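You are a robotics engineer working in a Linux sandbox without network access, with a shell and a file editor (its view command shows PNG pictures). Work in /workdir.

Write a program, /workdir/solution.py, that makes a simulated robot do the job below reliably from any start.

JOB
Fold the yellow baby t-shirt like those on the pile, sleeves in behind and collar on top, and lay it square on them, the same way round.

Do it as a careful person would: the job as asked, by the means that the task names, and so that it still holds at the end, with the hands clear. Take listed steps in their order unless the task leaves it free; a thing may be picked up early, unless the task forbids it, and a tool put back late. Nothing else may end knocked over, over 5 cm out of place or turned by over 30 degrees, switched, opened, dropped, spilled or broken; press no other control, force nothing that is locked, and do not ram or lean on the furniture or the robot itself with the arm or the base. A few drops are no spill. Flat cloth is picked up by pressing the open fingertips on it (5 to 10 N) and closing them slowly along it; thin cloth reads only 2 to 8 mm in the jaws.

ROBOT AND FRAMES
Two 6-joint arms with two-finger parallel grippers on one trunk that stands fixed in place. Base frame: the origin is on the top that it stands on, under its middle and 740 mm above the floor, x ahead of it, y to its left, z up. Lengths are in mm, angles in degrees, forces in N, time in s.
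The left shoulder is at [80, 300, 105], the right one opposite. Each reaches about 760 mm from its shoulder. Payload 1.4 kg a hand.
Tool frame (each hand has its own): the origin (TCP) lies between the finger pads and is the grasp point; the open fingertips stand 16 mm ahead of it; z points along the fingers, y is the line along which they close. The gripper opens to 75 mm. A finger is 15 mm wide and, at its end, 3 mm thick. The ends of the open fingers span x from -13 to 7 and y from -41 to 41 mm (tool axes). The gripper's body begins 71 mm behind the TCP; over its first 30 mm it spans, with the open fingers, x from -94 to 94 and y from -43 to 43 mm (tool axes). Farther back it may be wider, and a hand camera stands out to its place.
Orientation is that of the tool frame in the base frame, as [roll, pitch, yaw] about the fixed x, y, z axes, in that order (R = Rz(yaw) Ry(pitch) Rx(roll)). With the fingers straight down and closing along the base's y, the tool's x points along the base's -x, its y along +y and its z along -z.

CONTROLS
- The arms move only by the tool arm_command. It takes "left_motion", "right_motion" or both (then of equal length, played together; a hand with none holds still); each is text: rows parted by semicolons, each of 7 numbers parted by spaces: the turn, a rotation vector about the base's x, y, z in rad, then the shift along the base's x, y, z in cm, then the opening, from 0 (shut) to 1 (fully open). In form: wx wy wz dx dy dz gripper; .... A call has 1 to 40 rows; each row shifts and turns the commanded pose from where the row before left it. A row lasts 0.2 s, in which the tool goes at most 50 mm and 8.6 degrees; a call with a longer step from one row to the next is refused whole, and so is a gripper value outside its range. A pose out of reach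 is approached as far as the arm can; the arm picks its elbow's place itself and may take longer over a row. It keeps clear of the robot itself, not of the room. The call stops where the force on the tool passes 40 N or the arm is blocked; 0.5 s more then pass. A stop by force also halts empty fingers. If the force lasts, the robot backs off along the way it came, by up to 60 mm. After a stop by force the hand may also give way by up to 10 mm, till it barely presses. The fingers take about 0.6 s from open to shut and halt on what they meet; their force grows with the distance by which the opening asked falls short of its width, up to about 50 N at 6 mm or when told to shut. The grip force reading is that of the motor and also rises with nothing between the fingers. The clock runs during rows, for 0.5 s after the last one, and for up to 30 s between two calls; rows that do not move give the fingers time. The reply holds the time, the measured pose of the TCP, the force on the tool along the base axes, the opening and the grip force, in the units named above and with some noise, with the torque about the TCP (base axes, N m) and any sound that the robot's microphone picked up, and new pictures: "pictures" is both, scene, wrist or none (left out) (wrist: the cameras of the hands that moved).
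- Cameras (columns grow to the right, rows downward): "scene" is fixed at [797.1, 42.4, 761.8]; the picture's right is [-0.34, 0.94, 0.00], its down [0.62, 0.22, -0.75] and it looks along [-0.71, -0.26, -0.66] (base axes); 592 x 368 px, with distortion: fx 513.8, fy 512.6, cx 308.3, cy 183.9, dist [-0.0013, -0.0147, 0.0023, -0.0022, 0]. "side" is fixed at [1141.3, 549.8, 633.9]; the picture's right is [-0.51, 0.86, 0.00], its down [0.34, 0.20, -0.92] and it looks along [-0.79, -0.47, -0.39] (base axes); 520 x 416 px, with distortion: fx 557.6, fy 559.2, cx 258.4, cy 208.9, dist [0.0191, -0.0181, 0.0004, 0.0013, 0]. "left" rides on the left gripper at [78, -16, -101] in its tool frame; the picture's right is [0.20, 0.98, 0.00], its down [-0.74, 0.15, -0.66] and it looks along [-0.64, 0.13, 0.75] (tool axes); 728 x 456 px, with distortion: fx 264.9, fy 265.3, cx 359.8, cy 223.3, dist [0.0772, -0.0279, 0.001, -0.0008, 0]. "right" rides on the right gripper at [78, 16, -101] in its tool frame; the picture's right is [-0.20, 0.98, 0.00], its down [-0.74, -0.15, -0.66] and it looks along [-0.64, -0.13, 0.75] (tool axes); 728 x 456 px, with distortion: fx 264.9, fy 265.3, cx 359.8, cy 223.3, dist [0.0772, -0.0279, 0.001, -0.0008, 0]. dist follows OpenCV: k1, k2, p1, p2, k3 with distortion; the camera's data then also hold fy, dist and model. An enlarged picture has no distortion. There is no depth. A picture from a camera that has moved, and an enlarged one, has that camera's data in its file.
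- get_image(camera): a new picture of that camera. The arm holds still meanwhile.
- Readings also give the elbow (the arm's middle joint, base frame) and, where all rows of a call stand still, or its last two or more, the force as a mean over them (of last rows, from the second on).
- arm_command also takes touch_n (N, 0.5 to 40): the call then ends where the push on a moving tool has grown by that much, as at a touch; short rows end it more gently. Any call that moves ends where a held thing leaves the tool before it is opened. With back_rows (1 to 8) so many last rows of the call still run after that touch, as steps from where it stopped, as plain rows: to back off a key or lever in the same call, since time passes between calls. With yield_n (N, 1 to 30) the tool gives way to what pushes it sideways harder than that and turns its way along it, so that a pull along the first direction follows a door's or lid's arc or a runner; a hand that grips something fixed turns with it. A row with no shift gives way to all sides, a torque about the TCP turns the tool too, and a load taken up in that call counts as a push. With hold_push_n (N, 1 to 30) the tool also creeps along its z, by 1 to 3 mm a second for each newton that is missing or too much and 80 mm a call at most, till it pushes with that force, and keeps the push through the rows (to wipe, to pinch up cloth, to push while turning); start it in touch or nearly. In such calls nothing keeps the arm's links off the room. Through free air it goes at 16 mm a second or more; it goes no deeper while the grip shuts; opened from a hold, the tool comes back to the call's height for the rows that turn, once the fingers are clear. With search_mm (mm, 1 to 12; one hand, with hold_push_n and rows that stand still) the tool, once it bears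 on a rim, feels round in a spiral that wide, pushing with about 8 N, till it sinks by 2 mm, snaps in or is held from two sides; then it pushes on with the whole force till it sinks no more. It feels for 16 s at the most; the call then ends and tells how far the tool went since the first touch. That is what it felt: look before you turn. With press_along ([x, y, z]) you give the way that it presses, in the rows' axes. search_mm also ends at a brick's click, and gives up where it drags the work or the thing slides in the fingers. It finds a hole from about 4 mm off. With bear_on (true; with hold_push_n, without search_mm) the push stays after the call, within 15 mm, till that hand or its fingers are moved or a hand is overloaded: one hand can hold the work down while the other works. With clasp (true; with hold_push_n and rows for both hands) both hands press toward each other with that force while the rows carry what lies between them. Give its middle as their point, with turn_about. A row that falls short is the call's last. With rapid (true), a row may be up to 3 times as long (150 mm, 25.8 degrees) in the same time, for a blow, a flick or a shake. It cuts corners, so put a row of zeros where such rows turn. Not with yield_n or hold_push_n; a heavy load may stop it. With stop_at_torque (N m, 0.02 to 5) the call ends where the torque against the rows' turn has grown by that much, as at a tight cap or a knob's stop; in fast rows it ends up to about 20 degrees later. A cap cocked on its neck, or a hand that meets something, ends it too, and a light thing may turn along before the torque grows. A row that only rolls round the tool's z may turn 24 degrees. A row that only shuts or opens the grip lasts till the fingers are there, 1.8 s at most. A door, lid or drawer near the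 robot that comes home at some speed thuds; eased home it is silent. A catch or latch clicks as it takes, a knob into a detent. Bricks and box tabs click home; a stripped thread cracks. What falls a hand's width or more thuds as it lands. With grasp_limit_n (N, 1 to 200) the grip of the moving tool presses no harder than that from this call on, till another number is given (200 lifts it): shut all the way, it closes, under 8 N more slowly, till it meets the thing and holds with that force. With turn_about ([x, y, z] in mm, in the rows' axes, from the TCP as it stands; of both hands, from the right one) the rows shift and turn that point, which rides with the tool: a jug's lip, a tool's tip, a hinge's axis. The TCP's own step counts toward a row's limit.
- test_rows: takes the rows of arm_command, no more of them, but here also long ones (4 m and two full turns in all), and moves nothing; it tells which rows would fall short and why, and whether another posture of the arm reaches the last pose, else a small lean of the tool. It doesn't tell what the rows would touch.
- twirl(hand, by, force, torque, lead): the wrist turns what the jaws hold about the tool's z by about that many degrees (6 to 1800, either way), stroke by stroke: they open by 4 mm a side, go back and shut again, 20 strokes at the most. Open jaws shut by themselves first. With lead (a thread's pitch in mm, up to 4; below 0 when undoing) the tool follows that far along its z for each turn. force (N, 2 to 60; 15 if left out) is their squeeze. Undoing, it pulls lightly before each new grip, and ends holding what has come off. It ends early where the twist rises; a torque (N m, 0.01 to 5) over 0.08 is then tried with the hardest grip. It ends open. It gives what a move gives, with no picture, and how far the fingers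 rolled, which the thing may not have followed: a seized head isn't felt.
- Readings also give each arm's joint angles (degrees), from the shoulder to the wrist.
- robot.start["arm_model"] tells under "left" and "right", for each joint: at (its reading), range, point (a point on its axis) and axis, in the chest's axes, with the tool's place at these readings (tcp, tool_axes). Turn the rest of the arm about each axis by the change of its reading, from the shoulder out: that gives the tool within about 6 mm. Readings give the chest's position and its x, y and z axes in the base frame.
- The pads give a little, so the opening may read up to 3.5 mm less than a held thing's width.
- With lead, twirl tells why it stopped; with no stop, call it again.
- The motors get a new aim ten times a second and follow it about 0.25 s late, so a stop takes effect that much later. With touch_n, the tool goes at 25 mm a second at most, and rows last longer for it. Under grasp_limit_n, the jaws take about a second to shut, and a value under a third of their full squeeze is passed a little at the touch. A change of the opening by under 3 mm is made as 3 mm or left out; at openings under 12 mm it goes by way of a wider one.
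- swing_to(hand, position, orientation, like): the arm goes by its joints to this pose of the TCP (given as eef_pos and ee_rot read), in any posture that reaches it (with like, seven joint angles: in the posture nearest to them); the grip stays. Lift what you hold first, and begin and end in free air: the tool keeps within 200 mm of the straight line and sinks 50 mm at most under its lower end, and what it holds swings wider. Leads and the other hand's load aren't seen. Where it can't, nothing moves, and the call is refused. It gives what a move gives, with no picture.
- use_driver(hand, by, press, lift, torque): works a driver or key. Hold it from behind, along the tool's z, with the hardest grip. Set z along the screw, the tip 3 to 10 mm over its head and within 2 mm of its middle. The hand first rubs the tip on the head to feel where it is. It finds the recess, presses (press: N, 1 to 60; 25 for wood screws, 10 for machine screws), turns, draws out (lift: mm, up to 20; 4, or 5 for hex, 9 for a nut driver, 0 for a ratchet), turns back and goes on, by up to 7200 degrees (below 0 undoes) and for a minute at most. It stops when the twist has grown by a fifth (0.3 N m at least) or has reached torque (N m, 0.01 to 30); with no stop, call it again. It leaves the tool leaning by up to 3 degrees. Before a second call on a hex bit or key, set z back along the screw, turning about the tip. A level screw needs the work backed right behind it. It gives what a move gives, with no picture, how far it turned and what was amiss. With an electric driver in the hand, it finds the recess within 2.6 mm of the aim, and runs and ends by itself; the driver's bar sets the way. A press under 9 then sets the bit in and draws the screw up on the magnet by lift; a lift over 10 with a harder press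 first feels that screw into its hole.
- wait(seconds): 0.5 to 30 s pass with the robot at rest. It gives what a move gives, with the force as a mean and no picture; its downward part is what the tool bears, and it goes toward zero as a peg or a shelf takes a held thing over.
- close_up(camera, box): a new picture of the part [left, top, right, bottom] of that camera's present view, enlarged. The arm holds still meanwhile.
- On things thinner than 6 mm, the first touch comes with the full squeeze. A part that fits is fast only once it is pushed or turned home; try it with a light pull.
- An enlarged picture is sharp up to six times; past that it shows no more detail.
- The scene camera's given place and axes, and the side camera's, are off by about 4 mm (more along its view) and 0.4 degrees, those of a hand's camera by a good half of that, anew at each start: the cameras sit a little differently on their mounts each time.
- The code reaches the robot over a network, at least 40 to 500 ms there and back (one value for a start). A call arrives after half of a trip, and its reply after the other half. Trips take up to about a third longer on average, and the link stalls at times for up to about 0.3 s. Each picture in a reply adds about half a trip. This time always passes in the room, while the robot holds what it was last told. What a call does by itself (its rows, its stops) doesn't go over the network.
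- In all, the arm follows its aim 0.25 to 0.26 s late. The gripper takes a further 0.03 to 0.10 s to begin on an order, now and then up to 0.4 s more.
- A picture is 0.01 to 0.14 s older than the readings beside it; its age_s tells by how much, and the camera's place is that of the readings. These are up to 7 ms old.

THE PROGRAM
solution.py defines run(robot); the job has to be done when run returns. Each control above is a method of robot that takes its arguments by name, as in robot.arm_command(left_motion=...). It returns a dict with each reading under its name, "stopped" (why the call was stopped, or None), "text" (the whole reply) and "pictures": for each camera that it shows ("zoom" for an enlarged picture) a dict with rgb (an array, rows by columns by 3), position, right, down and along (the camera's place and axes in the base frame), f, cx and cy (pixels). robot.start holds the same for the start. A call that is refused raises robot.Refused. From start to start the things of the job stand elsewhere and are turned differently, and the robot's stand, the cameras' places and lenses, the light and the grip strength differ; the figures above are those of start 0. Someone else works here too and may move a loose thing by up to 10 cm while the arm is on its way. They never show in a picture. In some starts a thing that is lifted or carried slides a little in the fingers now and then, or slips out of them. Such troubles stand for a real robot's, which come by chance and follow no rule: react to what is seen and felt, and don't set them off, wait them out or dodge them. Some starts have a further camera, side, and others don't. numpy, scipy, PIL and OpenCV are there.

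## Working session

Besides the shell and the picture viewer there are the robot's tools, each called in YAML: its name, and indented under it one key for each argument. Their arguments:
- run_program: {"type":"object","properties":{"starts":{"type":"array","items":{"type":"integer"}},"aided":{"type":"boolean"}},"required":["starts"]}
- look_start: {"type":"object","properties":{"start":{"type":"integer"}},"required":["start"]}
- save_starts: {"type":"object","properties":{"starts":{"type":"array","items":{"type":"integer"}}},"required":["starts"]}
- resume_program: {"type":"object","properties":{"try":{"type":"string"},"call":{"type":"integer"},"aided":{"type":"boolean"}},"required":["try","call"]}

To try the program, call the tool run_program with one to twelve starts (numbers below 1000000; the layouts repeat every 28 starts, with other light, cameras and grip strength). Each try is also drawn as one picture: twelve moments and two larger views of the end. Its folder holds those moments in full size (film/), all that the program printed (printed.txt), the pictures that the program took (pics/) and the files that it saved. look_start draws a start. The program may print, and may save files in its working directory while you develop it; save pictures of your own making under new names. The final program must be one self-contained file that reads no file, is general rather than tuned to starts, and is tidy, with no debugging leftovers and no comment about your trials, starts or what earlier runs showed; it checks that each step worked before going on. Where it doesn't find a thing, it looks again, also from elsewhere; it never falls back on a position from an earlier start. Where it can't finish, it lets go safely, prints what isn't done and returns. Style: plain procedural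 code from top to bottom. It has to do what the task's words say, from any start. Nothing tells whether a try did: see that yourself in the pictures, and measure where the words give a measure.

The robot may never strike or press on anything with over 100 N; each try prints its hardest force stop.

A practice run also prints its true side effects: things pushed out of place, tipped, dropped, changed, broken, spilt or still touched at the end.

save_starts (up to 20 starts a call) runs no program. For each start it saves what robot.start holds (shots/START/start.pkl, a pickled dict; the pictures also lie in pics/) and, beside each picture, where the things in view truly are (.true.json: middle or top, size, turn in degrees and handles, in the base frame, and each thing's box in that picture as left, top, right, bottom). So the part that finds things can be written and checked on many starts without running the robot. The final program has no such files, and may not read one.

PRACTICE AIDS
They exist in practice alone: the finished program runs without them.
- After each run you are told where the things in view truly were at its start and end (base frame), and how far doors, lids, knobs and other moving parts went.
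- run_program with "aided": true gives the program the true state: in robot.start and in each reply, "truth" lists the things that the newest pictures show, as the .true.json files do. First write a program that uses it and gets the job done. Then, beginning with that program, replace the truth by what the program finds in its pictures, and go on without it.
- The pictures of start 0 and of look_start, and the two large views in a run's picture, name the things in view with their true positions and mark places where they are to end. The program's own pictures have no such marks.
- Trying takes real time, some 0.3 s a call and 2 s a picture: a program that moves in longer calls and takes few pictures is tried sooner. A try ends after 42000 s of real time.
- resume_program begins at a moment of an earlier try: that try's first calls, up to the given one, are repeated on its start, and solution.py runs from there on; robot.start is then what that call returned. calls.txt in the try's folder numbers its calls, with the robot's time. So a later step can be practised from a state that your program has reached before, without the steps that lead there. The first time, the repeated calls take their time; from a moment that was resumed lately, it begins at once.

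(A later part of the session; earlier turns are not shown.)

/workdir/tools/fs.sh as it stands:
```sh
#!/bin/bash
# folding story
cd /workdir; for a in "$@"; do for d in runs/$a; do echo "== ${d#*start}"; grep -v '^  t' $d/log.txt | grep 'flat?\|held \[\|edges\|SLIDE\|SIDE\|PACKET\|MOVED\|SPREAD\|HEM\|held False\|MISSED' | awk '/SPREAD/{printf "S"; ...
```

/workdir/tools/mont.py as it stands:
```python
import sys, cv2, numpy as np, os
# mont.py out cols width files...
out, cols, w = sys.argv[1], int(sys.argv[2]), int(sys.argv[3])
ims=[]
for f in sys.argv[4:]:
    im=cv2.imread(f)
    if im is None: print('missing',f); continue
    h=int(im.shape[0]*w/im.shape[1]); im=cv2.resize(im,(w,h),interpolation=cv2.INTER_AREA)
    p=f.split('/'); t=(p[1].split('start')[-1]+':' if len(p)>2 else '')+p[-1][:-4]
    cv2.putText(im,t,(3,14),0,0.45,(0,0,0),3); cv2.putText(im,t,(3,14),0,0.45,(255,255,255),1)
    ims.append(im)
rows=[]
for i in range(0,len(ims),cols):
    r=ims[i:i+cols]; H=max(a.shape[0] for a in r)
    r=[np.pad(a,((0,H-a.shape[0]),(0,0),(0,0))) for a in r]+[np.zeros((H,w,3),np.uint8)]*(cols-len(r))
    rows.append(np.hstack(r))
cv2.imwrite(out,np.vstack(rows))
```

```bash
cd /workdir; cut -c1-100 /tmp/recal.txt; ls runs | tail -3; tools/fs.sh '073*' '074*'; grep END runs/07[34]*/log.txt; ls -l --time-style=full-iso runs/07[34]*/log.txt; python3 tools/mont.py view/a.png 4 480 runs/07[34]*/top*{side,end}.png runs/07[34]*/pics/*zoom.png
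```

```text
069_start112 True 61 0 63 1 [ 2. -4. -4. -9. -3.] [  2.  -4.  -4. -10.  -3.]
070_start149 True 59 0 42 10 [ 0. -7. -4. -6. -2.] [ 0. -7. -4. -6. -2.]
070_start163 True 45 7 58 0 [ 4. -2.  2. -3.  2.] [ 4. -2.  2. -3.  2.]
071_start161 True 61 0 56 0 [-1. -2.  1. -2. -3.] [-1. -2.  1. -2. -3.]
071_start162 True 65 0 54 0 [ 0. -2.  3. -1.  2.] [ 0. -2.  3. -2.  2.]
071_start166 True 60 0 57 0 [ 0.  0. -1. -0.  1.] [ 0.  0. -1. -0.  1.]
071_start167 True 63 0 53 0 [ 0. -1.  2. -1.  1.] [ 0. -1.  2. -1.  1.]
071_start168 True 56 0 41 29 [  3.  -5.  -7. -14.  -4.] [  3.  -5.  -7. -15.  -4.]
071_start171 True 63 0 53 0 [ 1. -2.  2. -2.  0.] [ 1. -2.  1. -2.  0.]
071_start173 True 58 0 54 0 [-2. -1. -5. -2. -3.] [-2. -1. -5. -2. -3.]
071_start175 True 61 0 56 0 [-0. -3.  2. -4.  0.] [-0. -3.  2. -4.  0.]
071_start177 True 64 0 44 8 [ 0. -4.  1. -2.  1.] [ 0. -3.  1. -2.  1.]
071_start180 True 48 4 61 0 [ 2. -4.  0. -2.  0.] [ 2. -4.  0. -2.  0.]
071_start185 True 66 0 58 0 [ 2. -9. -5. -9. -3.] [ 2. -9. -5. -9. -3.]
071_start187 True 56 0 57 0 [ 1. -2.  1. -2.  0.] [ 1. -2.  1. -2.  0.]
072_start196 True 59 0 61 0 [  2.  -1.  -3. -12.  -2.] [  2.  -1.  -3. -12.  -2.]
072_start201 True 55 0 59 0 [-0.  1.  1.  1.  0.] [-0.  1.  1.  1.  0.]
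072_start203 True 49 3 54 0 [-0. -3.  0. -2. -3.] [-1. -3.  0. -2. -3.]
072_start206 True 65 0 54 0 [ 0. -1. -4. -2. -3.] [ 0. -1. -4. -2. -3.]
072_start208 True 48 4 54 0 [-1. -3.  0. -2.  1.] [-1. -3.  0. -2.  1.]
072_start210 True 48 4 46 6 [ 0. -2. -4. -3.  1.] [ 0. -2. -4. -3.  1.]
072_start213 True 60 0 60 0 [ 4. -1. -3. -2. -2.] [ 4. -1. -3. -2. -2.]
072_start214 True 59 0 52 0 [-1. -4. -1. -3. -1.] [-1. -4. -1. -3. -1.]
072_start215 True 57 0 57 0 [ 2. -1.  1. -1.  1.] [ 2. -2.  1. -1.  1.]
072_start219 True 42 10 56 0 [ 2. -5. -1. -3.  2.] [ 2. -5. -1. -3.  2.]
072_start231 True 56 0 54 0 [-0. -4.  0. -5. -2.] [-0. -4.  0. -5. -2.]
072_start238 True 47 5 46 6
072_start238
073_start201
074_start206
== 201
 sl [175 195]; e[142 -85] 2.4 neck;SLIDE; e[137 -86] 1.7 [126 126 126 126 129 161 166] [127 125 125 126 167 193 168] 1.89;LEFT; h[52 54 57 24]; e[133 -85] 2.0 [67 67 66 64 60 58 55] [127 125 125 125 165 193 175] 2.69;SLIDE; e[137 -43] 4.2 [72 71 70 67 63 62 57] [127 125 125 125 165 193 172] 2.41;RIGHT; h[62 71 78 83]; h[59 67 75 81]; e[134 -52] 5.2 [72 71 69 67 62 59 52] [67 66 64 62 59 72 88] 2.19;
== 206
 sl [155 165]; e[127 -49] 1.4 neck;LEFT; h[55 56 59 22]; e[122 -54] 3.0 [64 65 64 62 60 57 56] [121 122 121 120 120 142 158] 1.97;SLIDE; e[123 -26] -2.5 [68 68 67 64 61 59 58] [121 122 121 120 119 143 157] 2.63;RIGHT; h[69 78 69 36]; e[120 -30] -1.2 [68 68 67 64 62 59 56] [76 75 77 75 73 74 77] 1.1;
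runs/073_start201/log.txt:END 1050.1
runs/074_start206/log.txt:END 1187.09
-rw-r--r-- 1 agent agent 6326 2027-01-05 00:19:28.555971554 +0000 runs/073_start201/log.txt
-rw-r--r-- 1 agent agent 4931 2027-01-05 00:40:41.092025228 +0000 runs/074_start206/log.txt
```

View /workdir/view/a.png

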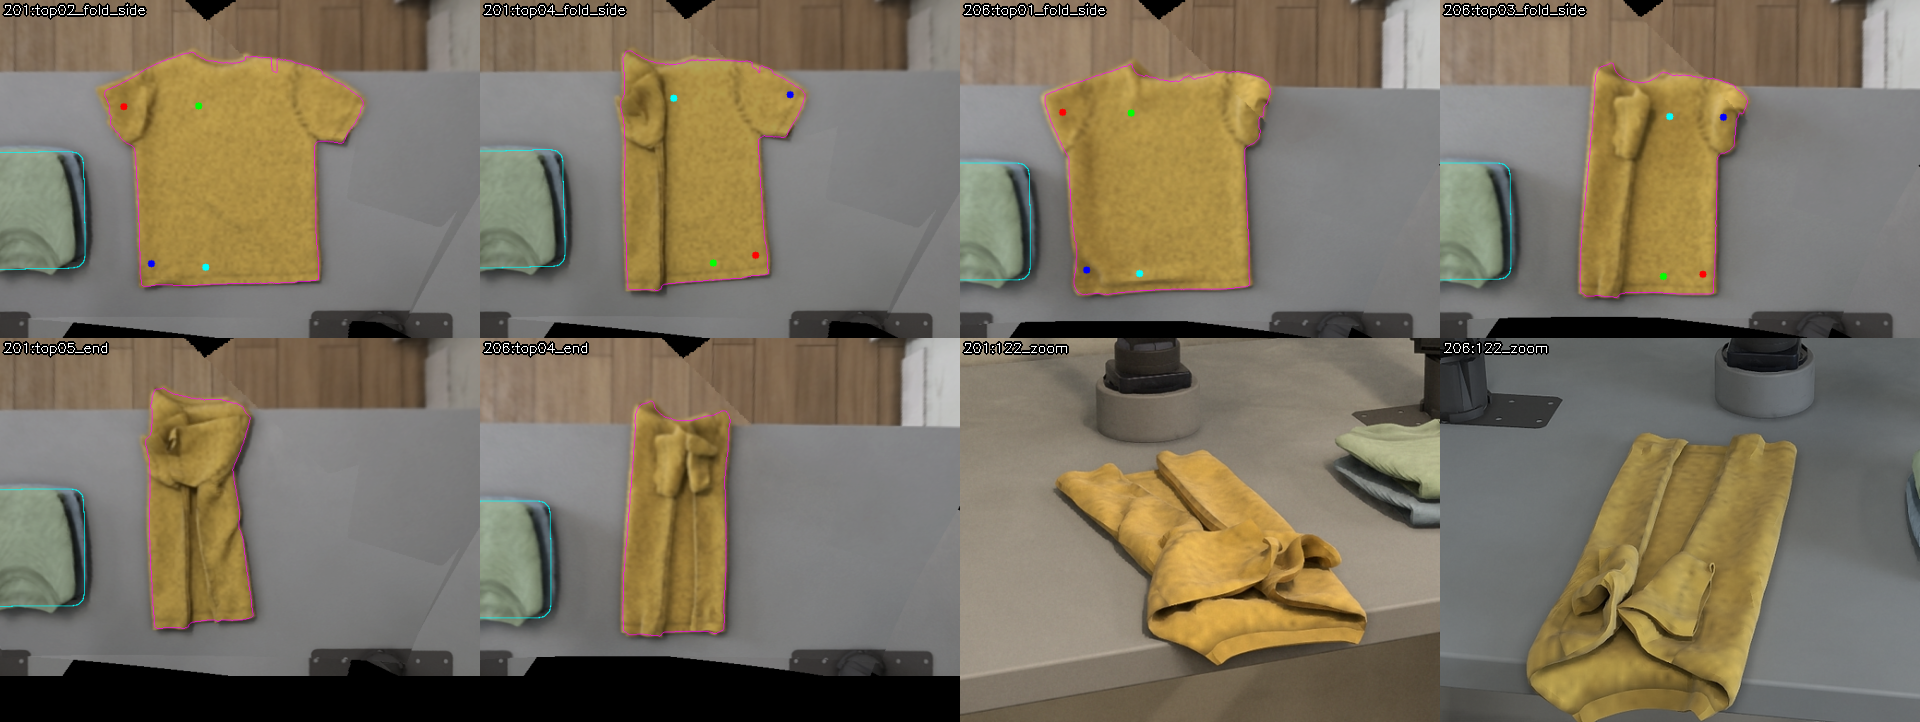

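```bash
cd /workdir; cat build.sh; wc -l src/*.py
```

```text
#!/bin/bash
# build.sh part... : solution.py = library + parts
cd /workdir; (cd src; cat kin.py mot.py vis.py top.py fit.py act.py fold.py dbg.py "$@") > solution.py
   235 src/act.py
    52 src/dbg.py
     8 src/e23.py
     9 src/e24.py
    13 src/e25.py
    54 src/e26.py
    44 src/e26lib.py
    36 src/e27.py
    39 src/e28.py
    17 src/e29.py
    39 src/e30.py
    16 src/e31.py
    46 src/e32.py
    18 src/e33.py
    14 src/e34.py
    11 src/e35.py
   159 src/fit.py
   491 src/fold.py
   188 src/kin.py
    18 src/main0.py
     5 src/mk.py
   144 src/mot.py
     1 src/off6.py
     8 src/res.py
    96 src/top.py
   143 src/vis.py
  1904 total
```

```bash
cd /workdir; sed -n 1,420p src/fold.py
```

```text
# ---------------------------------------------------------------- looking

MOST_STEPS = 150


def find_table():
    """Notes the table's grey in each hand's camera, and how far ahead it ends."""
    cameras = views_from(SURVEY)
    state["edge"] = min(map(table_edge, cameras))
    state["farthest"] += 150.0 * (state["edge"] < FARTHEST)
    state["grey"] = {camera["hand"]: camera["grey"] for camera in cameras}
    say("EDGE", list(map(table_edge, cameras)))


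def find_things(height=8.0):
    """Notes where the pile and the basket stand; gives the cameras that have looked, and the shirt's cells."""
    state["steps"] += 1
    if state["steps"] > MOST_STEPS:
        raise Failed("the t-shirt has not come out neatly folded on the pile, after many tries")
    for further in ([], [PARKED], [OUTWARD]):
        cameras, found = [], []
        for postures in (*further, ASIDE, SURVEY):
            views = views_from(postures) + ([look("scene")] if postures is PARKED else [])
            found += [(length(pile[0][0] - view["position"][:2]), pile) for view, pile in zip(views, map(pile_in, views)) if pile]
            cameras = views + cameras
        if found:
            state["pile"], state["pile size"] = min(found, key=lambda sight: sight[0])[1]
            say("  pile", state["pile"][0], heading(state["pile"][1][0]), state["pile size"])
        mask = shirt_mask(cameras, height)
        keep_cameras(cameras)
        if "pile" in state and mask.sum() > 6000:
            pile = box(state["pile"], *np.outer(state["pile size"] - 30.0, (-0.5, 0.5)))
            state["clear"] = np.minimum(distance_to(pile) - 15.0, distance_to(np.any(list(map(basket_cells, cameras[2:4])), 0))).clip(0.0)
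            return cameras, mask
    raise Failed("the yellow t-shirt is not to be seen" if "pile" in state else "the pile of folded shirts is not to be seen")


def lane(half):
    """The y about which something of this half width lies clear of pile and basket, and in reach of both hands."""
    taken = points_of(state["clear"] < 1.0)[:, 1]
    return min(np.min(taken[taken > 0.0], initial=300.0) - 25.0 - half, -50.0)


# ---------------------------------------------------------------- spreading the shirt out

def laying(spots, inwards, wide, apart, hang, end, line, run, **grip):
    """Lifts the shirt till it hangs, turns the spots' line, and draws it down over the length run to the frame end."""
    middle = np.mean(spots, 0)
    turn = wrap(line - heading(spots[0] - spots[-1])) * (len(spots) - 1)
    hub = out_of(end, (np.clip(into(end, middle)[0], 130.0, 200.0), 0.0))
    close, low = length(spots[0] - spots[-1]), min(hang, run - 20.0)
    way = [(0.85 * middle + 0.15 * hub, 80.0 + 4.0 * floor_at(middle), 0.0, close, 0.0), ((middle + hub) / 2, 0.85 * hang, 0.4, close, 0.0),
           (hub, hang + 30.0, 1.0, close, 0.0), (hub, hang + 30.0, 1.0, wide, 0.0)]
    way += [(out_of(end, (u, 0.0)), z, 1.0, apart, tilt) for u, z, tilt in (
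        (run, hang + 15.0, 0.0), (0.75 * run, low - 40.0, 0.0), (40.0, 25.0, 10.0), (0.0, 14.0, 15.0))]
    return action(spots, inwards, [[stop(xy + gap / 2 * toward(heading(spot - middle) + share * turn), z, share * turn, tilt * end[1][0])
                                    for xy, z, share, gap, tilt in way] for spot in spots], BRUSH_OFF, **grip)


def aside():
    """Where a lay across the table ends, clear of the pile."""
    return frame_at((min(state["edge"] - 135.0, 310.0), lane(100.0) + 50.0), -90.0)


def spreadings(corners, edge, run, apart=None):
    """Ways to lay the shirt across the table by one corner, or toward the robot by two that are held that far apart."""
    spots, inwards = [point + (26.0 if edge else 14.0) * inward for point, inward, _ in corners], [inward for _, inward, _ in corners]
    if len(corners) == 1:
        ways = [(0.0, 0.0, 385.0, aside(), 0.0, run)]
    else:
        wide, spans = (apart, (apart, 0.88 * apart, 0.75 * apart)) if apart else (410.0, (330.0,))
        lines = sorted((90.0, -90.0), key=lambda line: abs(wrap(line - heading(spots[0] - spots[1]))))
        ways = [(wide, gap, 250.0 if wide > 300.0 else 290.0, frame_at((x, lane(gap / 2 + 22.0)), 0.0), line, 520.0 - x)
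                for gap in spans for x in (190.0, 205.0, 230.0) for line in lines]
    return (laying(spots, inwards, *way, slack=45.0 if edge else 90.0, thick=28.0, edge=edge) for way in ways)


def lay(plan, mask, layings):
    """Lays the shirt by the plan. Two hands first draw it taut and go on by the layings for that span, which is returned."""
    span, pair = 0.0, len(plan["jobs"]) == 2
    if not grab(plan, mask, max(job["thick"] for job in plan["jobs"].values()) / 2):
        state["held"] = state["held"] if state["moved"] else [job["spot"] for job in plan["jobs"].values()]
        return span
    if pair and carry(plan, 0, 3):
        move(paths_of(plan, stops_of(plan, 3, 4)), speed=8.0, touch_n=6.0)
        left, right = (p + axes @ FINGERTIPS for p, axes in map(pose, HANDS))
        span = length(left - right)
        say("  span", round(span))
        plan = replanned(plan, layings(0.96 * span)) or plan
    finish(plan, 4 * pair)
    state["held"] = [job["end"] for job in plan["jobs"].values()]
    return span


def spread(mask):
    """Opens the shirt out: by two corners if they lie far apart, else by the one that hung lowest the last time."""
    middle = points_of(mask)[distance_to(~mask)[mask].argmax()]
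    held = state["held"] or [middle]
    corners = corners_of(grown(grown(mask, -5), 5) & box(frame_at((0, 0), 0), (0, state["edge"]), (-900, 900)))
    corners = [corner for corner in corners if state["clear"][cell(corner[0])] > 15.0 and not floor_at(middle)]

    def farthest_from(places):
        return sorted(corners, key=lambda corner: 0.8 * max(corner[2], 70.0) - length(corner[0] - places).min())

    least = 240.0 if mask.sum() > 50000 else state["least"]
    pairs = [(first, second) for first in farthest_from(held)[:2] for second in farthest_from([first[0]])
             if length(first[0] - held).min() > 70.0 and length(first[0] - second[0]) > least]
    choices = itertools.product((430.0, 250.0), pairs + list(zip(farthest_from(held))), (True, False))
    for run, chosen, edge in (*choices, (250.0, [(middle, toward(0.0), 180.0)], False)):
        plan = first_plan(spreadings(chosen, edge, run))
        if plan:
            break
    else:
        raise Failed("the shirt is out of reach")
    say("SPREAD", [(c[0].round(), round(c[2])) for c in chosen], round(length(chosen[0][0] - chosen[-1][0])), edge, run)
    state["least"] = min(state["least"] - 20.0, 335.0) if len(chosen) == 1 else np.inf
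    if lay(plan, mask, partial(spreadings, chosen, edge, run)) > 320.0:
        state["least"] = 200.0


def folding_place(sleeve):
    """Where the hem is to lie for the shirt to be on the table, with this much room for its left sleeve, and near the robot's middle."""
    x = np.clip(state["edge"] - 315.0, 120.0, 170.0)
    outline = [(u, min(sleeve, HALF_WIDTH + 25.0)) for u in (0.0, 60.0, 120.0)] + [(u, sleeve) for u in (200.0, 250.0, 300.0)]
    free = [y for y in range(-170, -19, 5) if state["clear"][cell(np.add(outline, (x, y)))].min() > 15.0]
    return frame_at((x, max(free, default=-170.0)), 0.0)


def hem_layings(spots, hem, end, runs, apart=None):
    """Ways to lay the shirt by the corners of its hem, held that far apart, to the frame end."""
    return (laying(spots, [hem[1][0]] * 2, apart or 220.0, apart or 204.0, 303.0, end, heading(end[1][1]), run, slack=45.0) for run in runs)


def hem_plan(mask, hem, face_up):
    """The plan and the layings that take the shirt face down to the folding place or else part of the way round, and which of the two."""
    spots = []
    for side in SIDES[::-1] if face_up else SIDES:
        v = side * (edge_at(mask, hem, 24.0, side) - 24.0)
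        spots.append(out_of(hem, (extent(mask, hem, 0, v)[0] + 22.0, v)))
    x, y = np.clip(folding_place(200.0)[0] + (25.0, 0.0), (158.0, -135.0), (np.inf, -25.0))
    for direct, end, runs in ((True, frame_at((max(x, 85.0 - 0.7 * y), y), 0.0), (368.0, 340.0)), (False, aside(), (340.0, 290.0, 240.0, 190.0))):
        layings = partial(hem_layings, spots, hem, end, runs)
        plan = first_plan(layings())
        if plan:
            say("HEM", hem[0], round(heading(hem[1][0])), "up" * int(face_up), "direct" if direct else "turn", round(length(spots[0] - spots[1])))
            return plan, layings, direct
    return None


def flat_frame(mask, hem):
    """The frame of the shirt if it lies flat with its sleeves out and its collar ahead, else None."""
    rows = np.array([30.0, 70.0, 110.0, 150.0])
    edges = np.array([extent(mask, hem, 1, u) for u in rows])
    slope, start = np.polyfit(rows, edges.mean(1), 1)
    frame = frame_at(out_of(hem, (0.0, start + 30.0 * slope)), heading(hem[1][0]) + np.degrees(slope) / 2)
    ends = [out_of(frame, (extent(mask, frame, 0, v)[1], v)) for v in (-85.0, -42.0, 0.0, 42.0, 85.0)]
    short = [(u - into(frame, end)[0]) * (end[0] < state["edge"] - 12.0) for u, end in zip((304, 325, 315, 325, 304), ends)]
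    sleeves = [(side * into(frame, points_of(mask))[:, 1]).max() for side in SIDES]
    say("  flat?", frame[0], round(heading(frame[1][0])), "widths", np.ptp(edges, axis=1), "short", np.array(short), "sleeves", np.array(sleeves))
    flat = np.ptp(edges, axis=1).min() > 2 * HALF_WIDTH - 12.0 and max(short) < 22.0 and min(sleeves) > 144.0
    way = heading(frame[1][0]) + heading((SHIRT_LENGTH, 0.8 * neck_in(mask, frame)))
    say(*["  edges", frame[0], round(way, 1), "neck"] if flat else [""])
    return frame_at(frame[0], way) if flat and abs(way) < 30.0 else None


def flatten():
    """Works on the shirt till it lies flat and face down; gives its cells and its frame."""
    lays_left, smoothed, state["held"] = 0, False, []
    while True:
        cameras, mask = find_things()
        hem = hem_in(mask, state["held"])
        face_up = hem and is_face_up(cameras, mask, hem)
        frame = hem and not face_up and flat_frame(mask, hem)
        found = hem and lays_left > 0 and not (frame and smoothed) and hem_plan(mask, hem, face_up)
        smoothed = found and not face_up
        if found:
            plan, layings, direct = found
            lay(plan, mask, layings)
            lays_left -= 1 + 2 * direct
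        elif frame:
            return mask, frame
        else:
            spread(mask)
            lays_left = 7


# ---------------------------------------------------------------- folding and stacking

PACKET = np.array([166.0, 146.0])  # the length and width to which the shirt is folded
STACKED = np.array([176.0, 160.0])  # and those that it then takes, like the shirts of the pile
TURNED = 168.0  # the way in which its collar points once it is turned over
ROWS = {"body": np.array([20.0, 60.0, 100.0]), "sleeve": np.array([150.0, 195.0, 240.0, 280.0])}


def edges_of(mask, frame, side, parts=ROWS):
    return np.array([edge_at(mask, frame, u, side) for part in parts for u in ROWS[part]])


def followed(before, frame, side):
    """The shirt's cells and frame after a step that has left its hem and this side's edge as they were."""
    after, rows, own = find_things(9.0)[1], np.linspace(30.0, 170.0, 6), into(frame, points_of(before))
    edges, points, fits = [edge_at(before, frame, u, side) for u in rows], points_of(after), []
    for way in heading(frame[1][0]) + np.array([0.0, -20.0, 20.0]):
        now = frame_at(out_of(frame_at(points.mean(0), way), -own.mean(0)), way)
        for _ in range(4):
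            ahead = np.percentile(into(now, points)[:, 0], 2) - np.percentile(own[:, 0], 2)
            off = side * np.subtract([edge_at(after, now, u + ahead, side) for u in rows], edges)
            slope, start = np.polyfit(rows, off, 1)
            now = frame_at(out_of(now, (ahead, start)), heading(now[1][0]) + heading((1.0, slope)))
        fits.append((off.std() + 100.0 * (~before[cell(out_of(frame, into(now, points)))]).mean(), now))
    misfit, now = min(fits, key=lambda fit: fit[0])
    say("  edges", now[0], round(heading(now[1][0]), 1), edges_of(after, now, 1.0), edges_of(after, now, -1.0), misfit)
    if misfit > 16.0:
        raise Rumpled
    return after, now


def placed(mask, frame, sleeve):
    """Slides the shirt by its leading edge to the folding place, unless it lies near enough; gives its cells and frame."""
    for slack in (1.0, 1.6):
        place = folding_place(sleeve)
        (x, y), turn = frame[0] - place[0], heading(frame[1][0])
        if max(frame[0][0] - 125.0, x + 8.0) > 0.0 and max(x / 15.0, -y / 21.0, y / 12.0, abs(turn) / 9.0) < slack:
            break
        y += 3.0 * turn
        grips = itertools.product((55.0, 235.0), [-np.sign(y)]) if abs(y) > abs(x) else itertools.product([25.0 if x > 0 else 250.0], SIDES)
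        spots = [(u, side * min(edge_at(mask, frame, u, side) - 24.0, HALF_WIDTH + 15.0)) for u, side in grips]
        say("SLIDE", place[0], np.array(spots).ravel())
        slide(mask, out_of(frame, spots), out_of(place, spots))
        mask, frame = followed(mask, frame, -1.0)
    return mask, frame


def side_folds(mask, frame, side, parts, pull=0.0):
    """Ways to turn these parts of one side onto the back, the sleeve farther by pull."""
    rows, out = np.arange(172.0, 300.0, 8.0), side * frame[1][1]
    edges = np.array([edge_at(mask, frame, u, side) for u in rows])
    cuff = min(np.average(rows, weights=np.maximum(edges - edges.max() + 30.0, 0.0)) + 14.0, 256.0)
    for low, opening in itertools.product((32.0, 52.0), (40.0, 30.0)):
        near, far = edge_at(mask, frame, low, side) - 16.0, edge_at(mask, frame, cuff, side) - 20.0
        inner, flap, end = 41.5 - 8.5 * side, far - PACKET[1] / 2, np.interp(far, (120.0, 190.0), (55.0, 3.0)) - pull
        arches = {"body": (low, near, 0.1, [(near - 10, 20, 5), (near - 20, 30, 20), ((near - 20 + inner) / 2, 33, 35),
                                          (inner - 2, 30, 42), (inner - 3, 23, 48), (inner, 16, 50)]),
                  "sleeve": (cuff, far, np.interp(far, (140.0, 180.0), (0.03, -0.05)),
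                             [(far - 0.15 * flap, 8 + 0.4 * flap, 0), (far - 0.55 * flap, 8 + 0.68 * flap, 0),
                              (far - 1.15 * flap, 8 + 0.72 * flap, 10), (end, 38, 20), (end - 4, 30, 28), (end - 2, 22, 35)])}
        spots, ways = [], []
        for u, start, slant, arch in map(arches.get, parts):
            spots.append(out_of(frame, (u, side * start)))
            ways.append([stop(out_of(frame, (u + slant * (v - start), side * v)), z, 0.0, tilt * out) for v, z, tilt in arch])
        yield action(spots, [-out, -out], ways, SIDE_OFF, opening, slack=30.0)


def crease_seen(hand, frame, side):
    """How far from the shirt's middle the hand that holds a sleeve sees the shoulder's crease."""
    camera = look(hand)
    cloth, seen = cloth_in(camera, 22.0)
    edges = {u: edge_at(largest(cloth), frame, u, side) for u in (210.0, 230.0, 250.0, 270.0) if cloth.any()}
    keep_views("held", [camera], frame=frame, side=side)
    say("  held", np.array(list(edges.values())), [int(seen[cell(out_of(frame, (u, side * (v + 5.0))))]) for u, v in edges.items()])
    return np.mean(sorted(v for u, v in edges.items() if v > 55.0 and seen[cell(out_of(frame, (u, side * (v + 5.0))))])[-2:] or 0.0)


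def fold_side(mask, frame, side, parts):
    """Turns these parts of one side onto the back, drawing the sleeve on till the shoulder is seen to be narrow enough."""
    folds = partial(side_folds, mask, frame, side)
    plan = first_plan(folds(parts), 90.0, [HANDS[::-int(side)][-len(parts):]]) or first_plan(folds(parts), 90.0)
    if not plan:
        parts = parts[-1:]
        plan = first_plan(folds(parts))
    say("SIDE", side, plan and [(h, parts[j["number"]]) for h, j in plan["jobs"].items()])
    if not plan or not grab(plan, mask):
        return
    hand, pull = max(plan["jobs"], key=lambda hand: plan["jobs"][hand]["number"]), 0.0
    for attempt in range(2 if carry(plan, 0, 4) and "sleeve" in parts else 0):
        excess = crease_seen(hand, frame, side) - PACKET[1] / 2 - 4.0 - side
        if excess < 3.0:
            break
        pull += min(1.6 * excess, 28.0)
        plan = replanned(plan, folds(parts, pull)) or plan
        move(paths_of(plan, stops_of(plan, 3, 4)))
    finish(plan, 4)


def half_folds(mask, frame):
    """Ways to turn the hem of the narrowed shirt over onto its shoulders."""
    hem, chest = extent(mask, frame, 1, 28.0), extent(mask, frame, 1, 250.0)
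    collar = np.clip(into(frame, points_of(mask))[:, 0].max(), SHIRT_LENGTH - 15.0, SHIRT_LENGTH + 3.0)
    for inset in (22.0, 17.0, 11.0):
        spots, ways = [], []
        for v, drift in zip(hem + [inset, -inset], (chest - hem).mean() + np.array([-3.0, 3.0])):
            start = extent(mask, frame, 0, v)[0] + 21.0
            end = 2 * (collar - PACKET[0]) - 22.0 - start
            spots.append(out_of(frame, (start, v)))
            arch = [(0.02, 0.2, 0.0), (0.14, 0.4, 0.0), (0.5, 0.47, 5.0), (0.78, 0.39, 15.0), (0.94, 0.26, 25.0), (1.0, 0.14, 35.0)]
            ways.append([stop(out_of(frame, (start + share * (end - start), v + min(2 * share, 1.0) * drift)),
                              rise * (end - start), 0.0, -tilt * frame[1][0]) for share, rise, tilt in arch])
        yield action(spots, [frame[1][0]] * 2, ways, LIFT_OFF, opening=44.0, slack=35.0, thick=18.0)


def fold(mask, frame):
    """Folds the flat shirt into a packet that lies face down; gives the frame in which it lay."""
    for side in SIDES:
        for attempt in range(3):
            parts = [part for part, most in (("body", 100.0), ("sleeve", 128.0)) if edges_of(mask, frame, side, [part]).max() > most]
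            if not parts:
                break
            if len(parts) == 2:
                mask, frame = placed(mask, frame, edges_of(mask, frame, 1.0).max() + 35.0 * (side > 0))
            fold_side(mask, frame, side, parts)
            mask, frame = followed(mask, frame, -side)
        if np.abs(edges_of(mask, frame, side) - PACKET[1] / 2).max() > 22.0:
            raise Rumpled
    for attempt in range(3):
        slope, start = np.polyfit(np.concatenate(list(ROWS.values())), (edges_of(mask, frame, 1.0) - edges_of(mask, frame, -1.0)) / 2, 1)
        frame = frame_at(out_of(frame, (0.0, start)), heading(frame[1][0]) + np.degrees(slope))
        plan = first_plan(half_folds(mask, frame), 90.0) or first_plan(half_folds(mask, frame))
        say("HALF", into(frame, points_of(mask))[:, 0].max())
        if plan and grab(plan, mask):
            finish(plan)
            return frame
        mask, frame = followed(mask, frame, 1.0)
    raise Rumpled


def packet_in(mask, way):
    """The frame in the middle of a packet's closed end that points about this way, and its length and width."""
    middle, _, turn = cv2.minAreaRect(points_of(mask).astype(np.float32))
    frame = frame_at(middle, turn + 90.0 * np.round(wrap(way - turn) / 90.0))
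    frame = fitted_box(2.0 * mask - 1.0, np.sqrt(12.0) * into(frame, points_of(mask)).std(0), frame)
    size = np.ptp(np.percentile(into(frame, points_of(mask)), [0.2, 99.8], axis=0), axis=0)
    return (out_of(frame, (extent(mask, frame, 0, 0.0)[0], 0.0)), frame[1]), size


def find_packet(floor, way):
    """Makes sure that the shirt, which lies at this height, is still a packet; gives the cameras and its cells, frame and size."""
    cameras, mask = find_things(floor + 18.0)
    packet, size = packet_in(mask, way)
    say("PACKET", packet[0], heading(packet[1][0]), size, mask.sum() / size.prod())
    if mask.sum() < 0.78 * size.prod() or (np.abs(size - (PACKET + STACKED) / 2) > (35.0, 28.0)).any():
        keep(None, mask)
        raise Rumpled
    return cameras, mask, packet, size


def turnings(mask, packet, long, over, goal):
    """Ways to lift a packet by the corners of its closed end and to lay it, turned over or not, with its collar ahead in goal.

    From the third stop to the seventh the hands swing the collar ahead, so that it lands face up.
    """
    turn = wrap(heading(goal[1][0]) - heading(packet[1][0]) + 180.0 * over)
    corners = extent(mask, packet, 1, 35.0) + [24.0, -24.0]
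    spots = out_of(packet, [(extent(mask, packet, 0, v)[0] + 32.0, v) for v in corners])
    floor, end = floor_at(goal[0]), 35.0 - long / 2
    for hover in np.arange(55.0 if floor else 85.0, 0.0, -10.0):
        way = [(out_of(packet, (u, corners.mean())), floor_at(spots[0]) + z, 0.0, 0.0) for u, z in ((35.0, 100.0), (60.0, long + 20.0))]
        way += [(out_of(goal, (a, 0.0)), floor + z, turn, tilt) for a, z, tilt in (
            (hover - 292.0, long + 20.0, 0.0), (hover - 182.0, long + 20.0, 1.0), (hover - 40.0, long + 5.0, 1.0), (hover - 8.0, 100.0, 10.0),
            (hover, 82.0, 10.0), (0.65 * hover + 0.35 * end, 82.0, 25.0), (0.2 * hover + 0.8 * end, 60.0, 30.0), (end, 24.0, 40.0))]
        ways = [[stop(xy + v * toward(heading(packet[1][1]) + turned), z, turned, tilt * goal[1][0]) for xy, z, turned, tilt in way]
                for v in corners - corners.mean() + [-4.0, 4.0]]
        yield action(spots, [packet[1][0]] * 2, ways, SLIP_OFF, opening=56.0, slack=8.0, thick=30.0)


def haulings(packet, goal):
    """Ways for one hand to draw a packet by its closed end, like a trailer, round a bow and then straight up onto the pile."""
    shares, tongue = np.linspace(0.0, 1.0, 13), 100.0
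    for straight in (230.0, 200.0, 170.0):
        tails = [out_of(packet, (32.0 + tongue, 0.0)), out_of(goal, (straight, 12.0))]
        bow = CubicHermiteSpline([0.0, 1.0], tails, -length(tails[1] - tails[0]) * np.array([packet[1][0], goal[1][0]]))
        places = bow(shares) + tongue * unit(bow(shares, 1))
        turns = np.unwrap(wrap(heading(-bow(shares, 1)) - heading(packet[1][0])), period=360.0)
        heights = np.interp(length(places - goal[0]), (170.0, 260.0), (PILE_HEIGHT + 45.0, 35.0))
        way = [*map(stop, places, heights, turns)] + [stop(out_of(goal, (a, 6.0)), PILE_HEIGHT + z, turns[-1], tilt * goal[1][0])
                                                      for a, z, tilt in ((-46.0, 42.0, 20.0), (-58.0, 26.0, 30.0))]
        yield action(places[:1], [packet[1][0]], [way], SLIP_OFF, opening=56.0, slack=8.0, thick=30.0)


def pile_has_moved(least):
    """Looks at what shows of the pile, and notes its new place if that differs by this much."""
    cameras = [look(name) for name in ("scene", *HANDS)]
    keep_views("pile", cameras)
    votes = sum(weight * (2.0 * found - seen) for weight, (found, seen) in zip((0.3, 1.0, 1.0), map(pile_cells, cameras)))
    pile = fitted_box(votes, state["pile size"], state["pile"], 15.0)
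    say("  pile now", pile[0], heading(pile[1][0]), state.get("piles"))
    moved = length(pile[0] - state["pile"][0]) > least
    if moved:
        state["pile"] = pile
    return moved


def creases(camera, mask, collar, height):
    """The area, weighed by their darkness, of the grooves in the top of the folded shirt, but for its collar and print."""
    rgb, seen = top_view(camera, height)
    yellow, light = is_yellow(rgb), cv2.GaussianBlur(np.log(rgb[..., :2].sum(2)), (0, 0), 2.0)
    depth = cv2.morphologyEx(np.where(yellow, light, np.median(light[mask])), cv2.MORPH_BLACKHAT, disc(10))
    points = points_of(grown(mask, -12) & grown(yellow & seen, -8))
    return np.maximum(depth[cell(points[length(points - collar[0]) > 62.0])] - 0.06, 0.0).sum()


def untidiness(cameras, mask, packet, size):
    """The worst fault of the shirt on the pile, as a share of what may be allowed."""
    pile, points, top = (out_of(state["pile"], (5.0, 0.0)), state["pile"][1]), points_of(mask), PILE_HEIGHT + 25.0
    nearest = min(cameras, key=lambda camera: length(camera["position"][:2] - pile[0]) + (mask & ~top_view(camera, top)[1]).sum() / 10.0)
    front = mask & box(pile, (0.0, 150.0), (-150.0, 150.0))
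    collar, clear = collar_in(cameras, front if front.any() else mask, top, heading(pile[1][0]) + np.array([-15.0, 0.0, 15.0]))
    beyond = np.percentile(into(pile, points), [0.2, 99.8], axis=0) * [[-1.0], [1.0]] - STACKED / 2
    own = into((points.mean(0), packet[1]), points)
    faults = {"overhang": beyond.max() / 14.0,
              "shortfall": -beyond.min() / 22.0,
              "size": np.abs(beyond.sum(0) - 2.0).max() / 20.0,
              "gaps in the outline": (1.0 - mask.sum() / size.prod()) / 0.18,
              "turn": abs(wrap(heading(packet[1][0]) - heading(pile[1][0]))) / 11.0,
              "part sticking out": (np.percentile(np.abs(own), 99.8, axis=0) - np.sqrt(3.0) * own.std(0) - 3.0).max() / 10.0,
              "collar hidden": (1.1 - clear) / 0.55,
              "collar aside": abs(into(packet, out_of(collar, (-35.0, 0.0)))[1]) / 21.0,
              "print hidden": 3.0 - max(print_area(camera, grown(mask, -12), top) for camera in cameras) / 1000.0,
              "creases": creases(nearest, mask, collar, top + 5.0) / 130.0,
```

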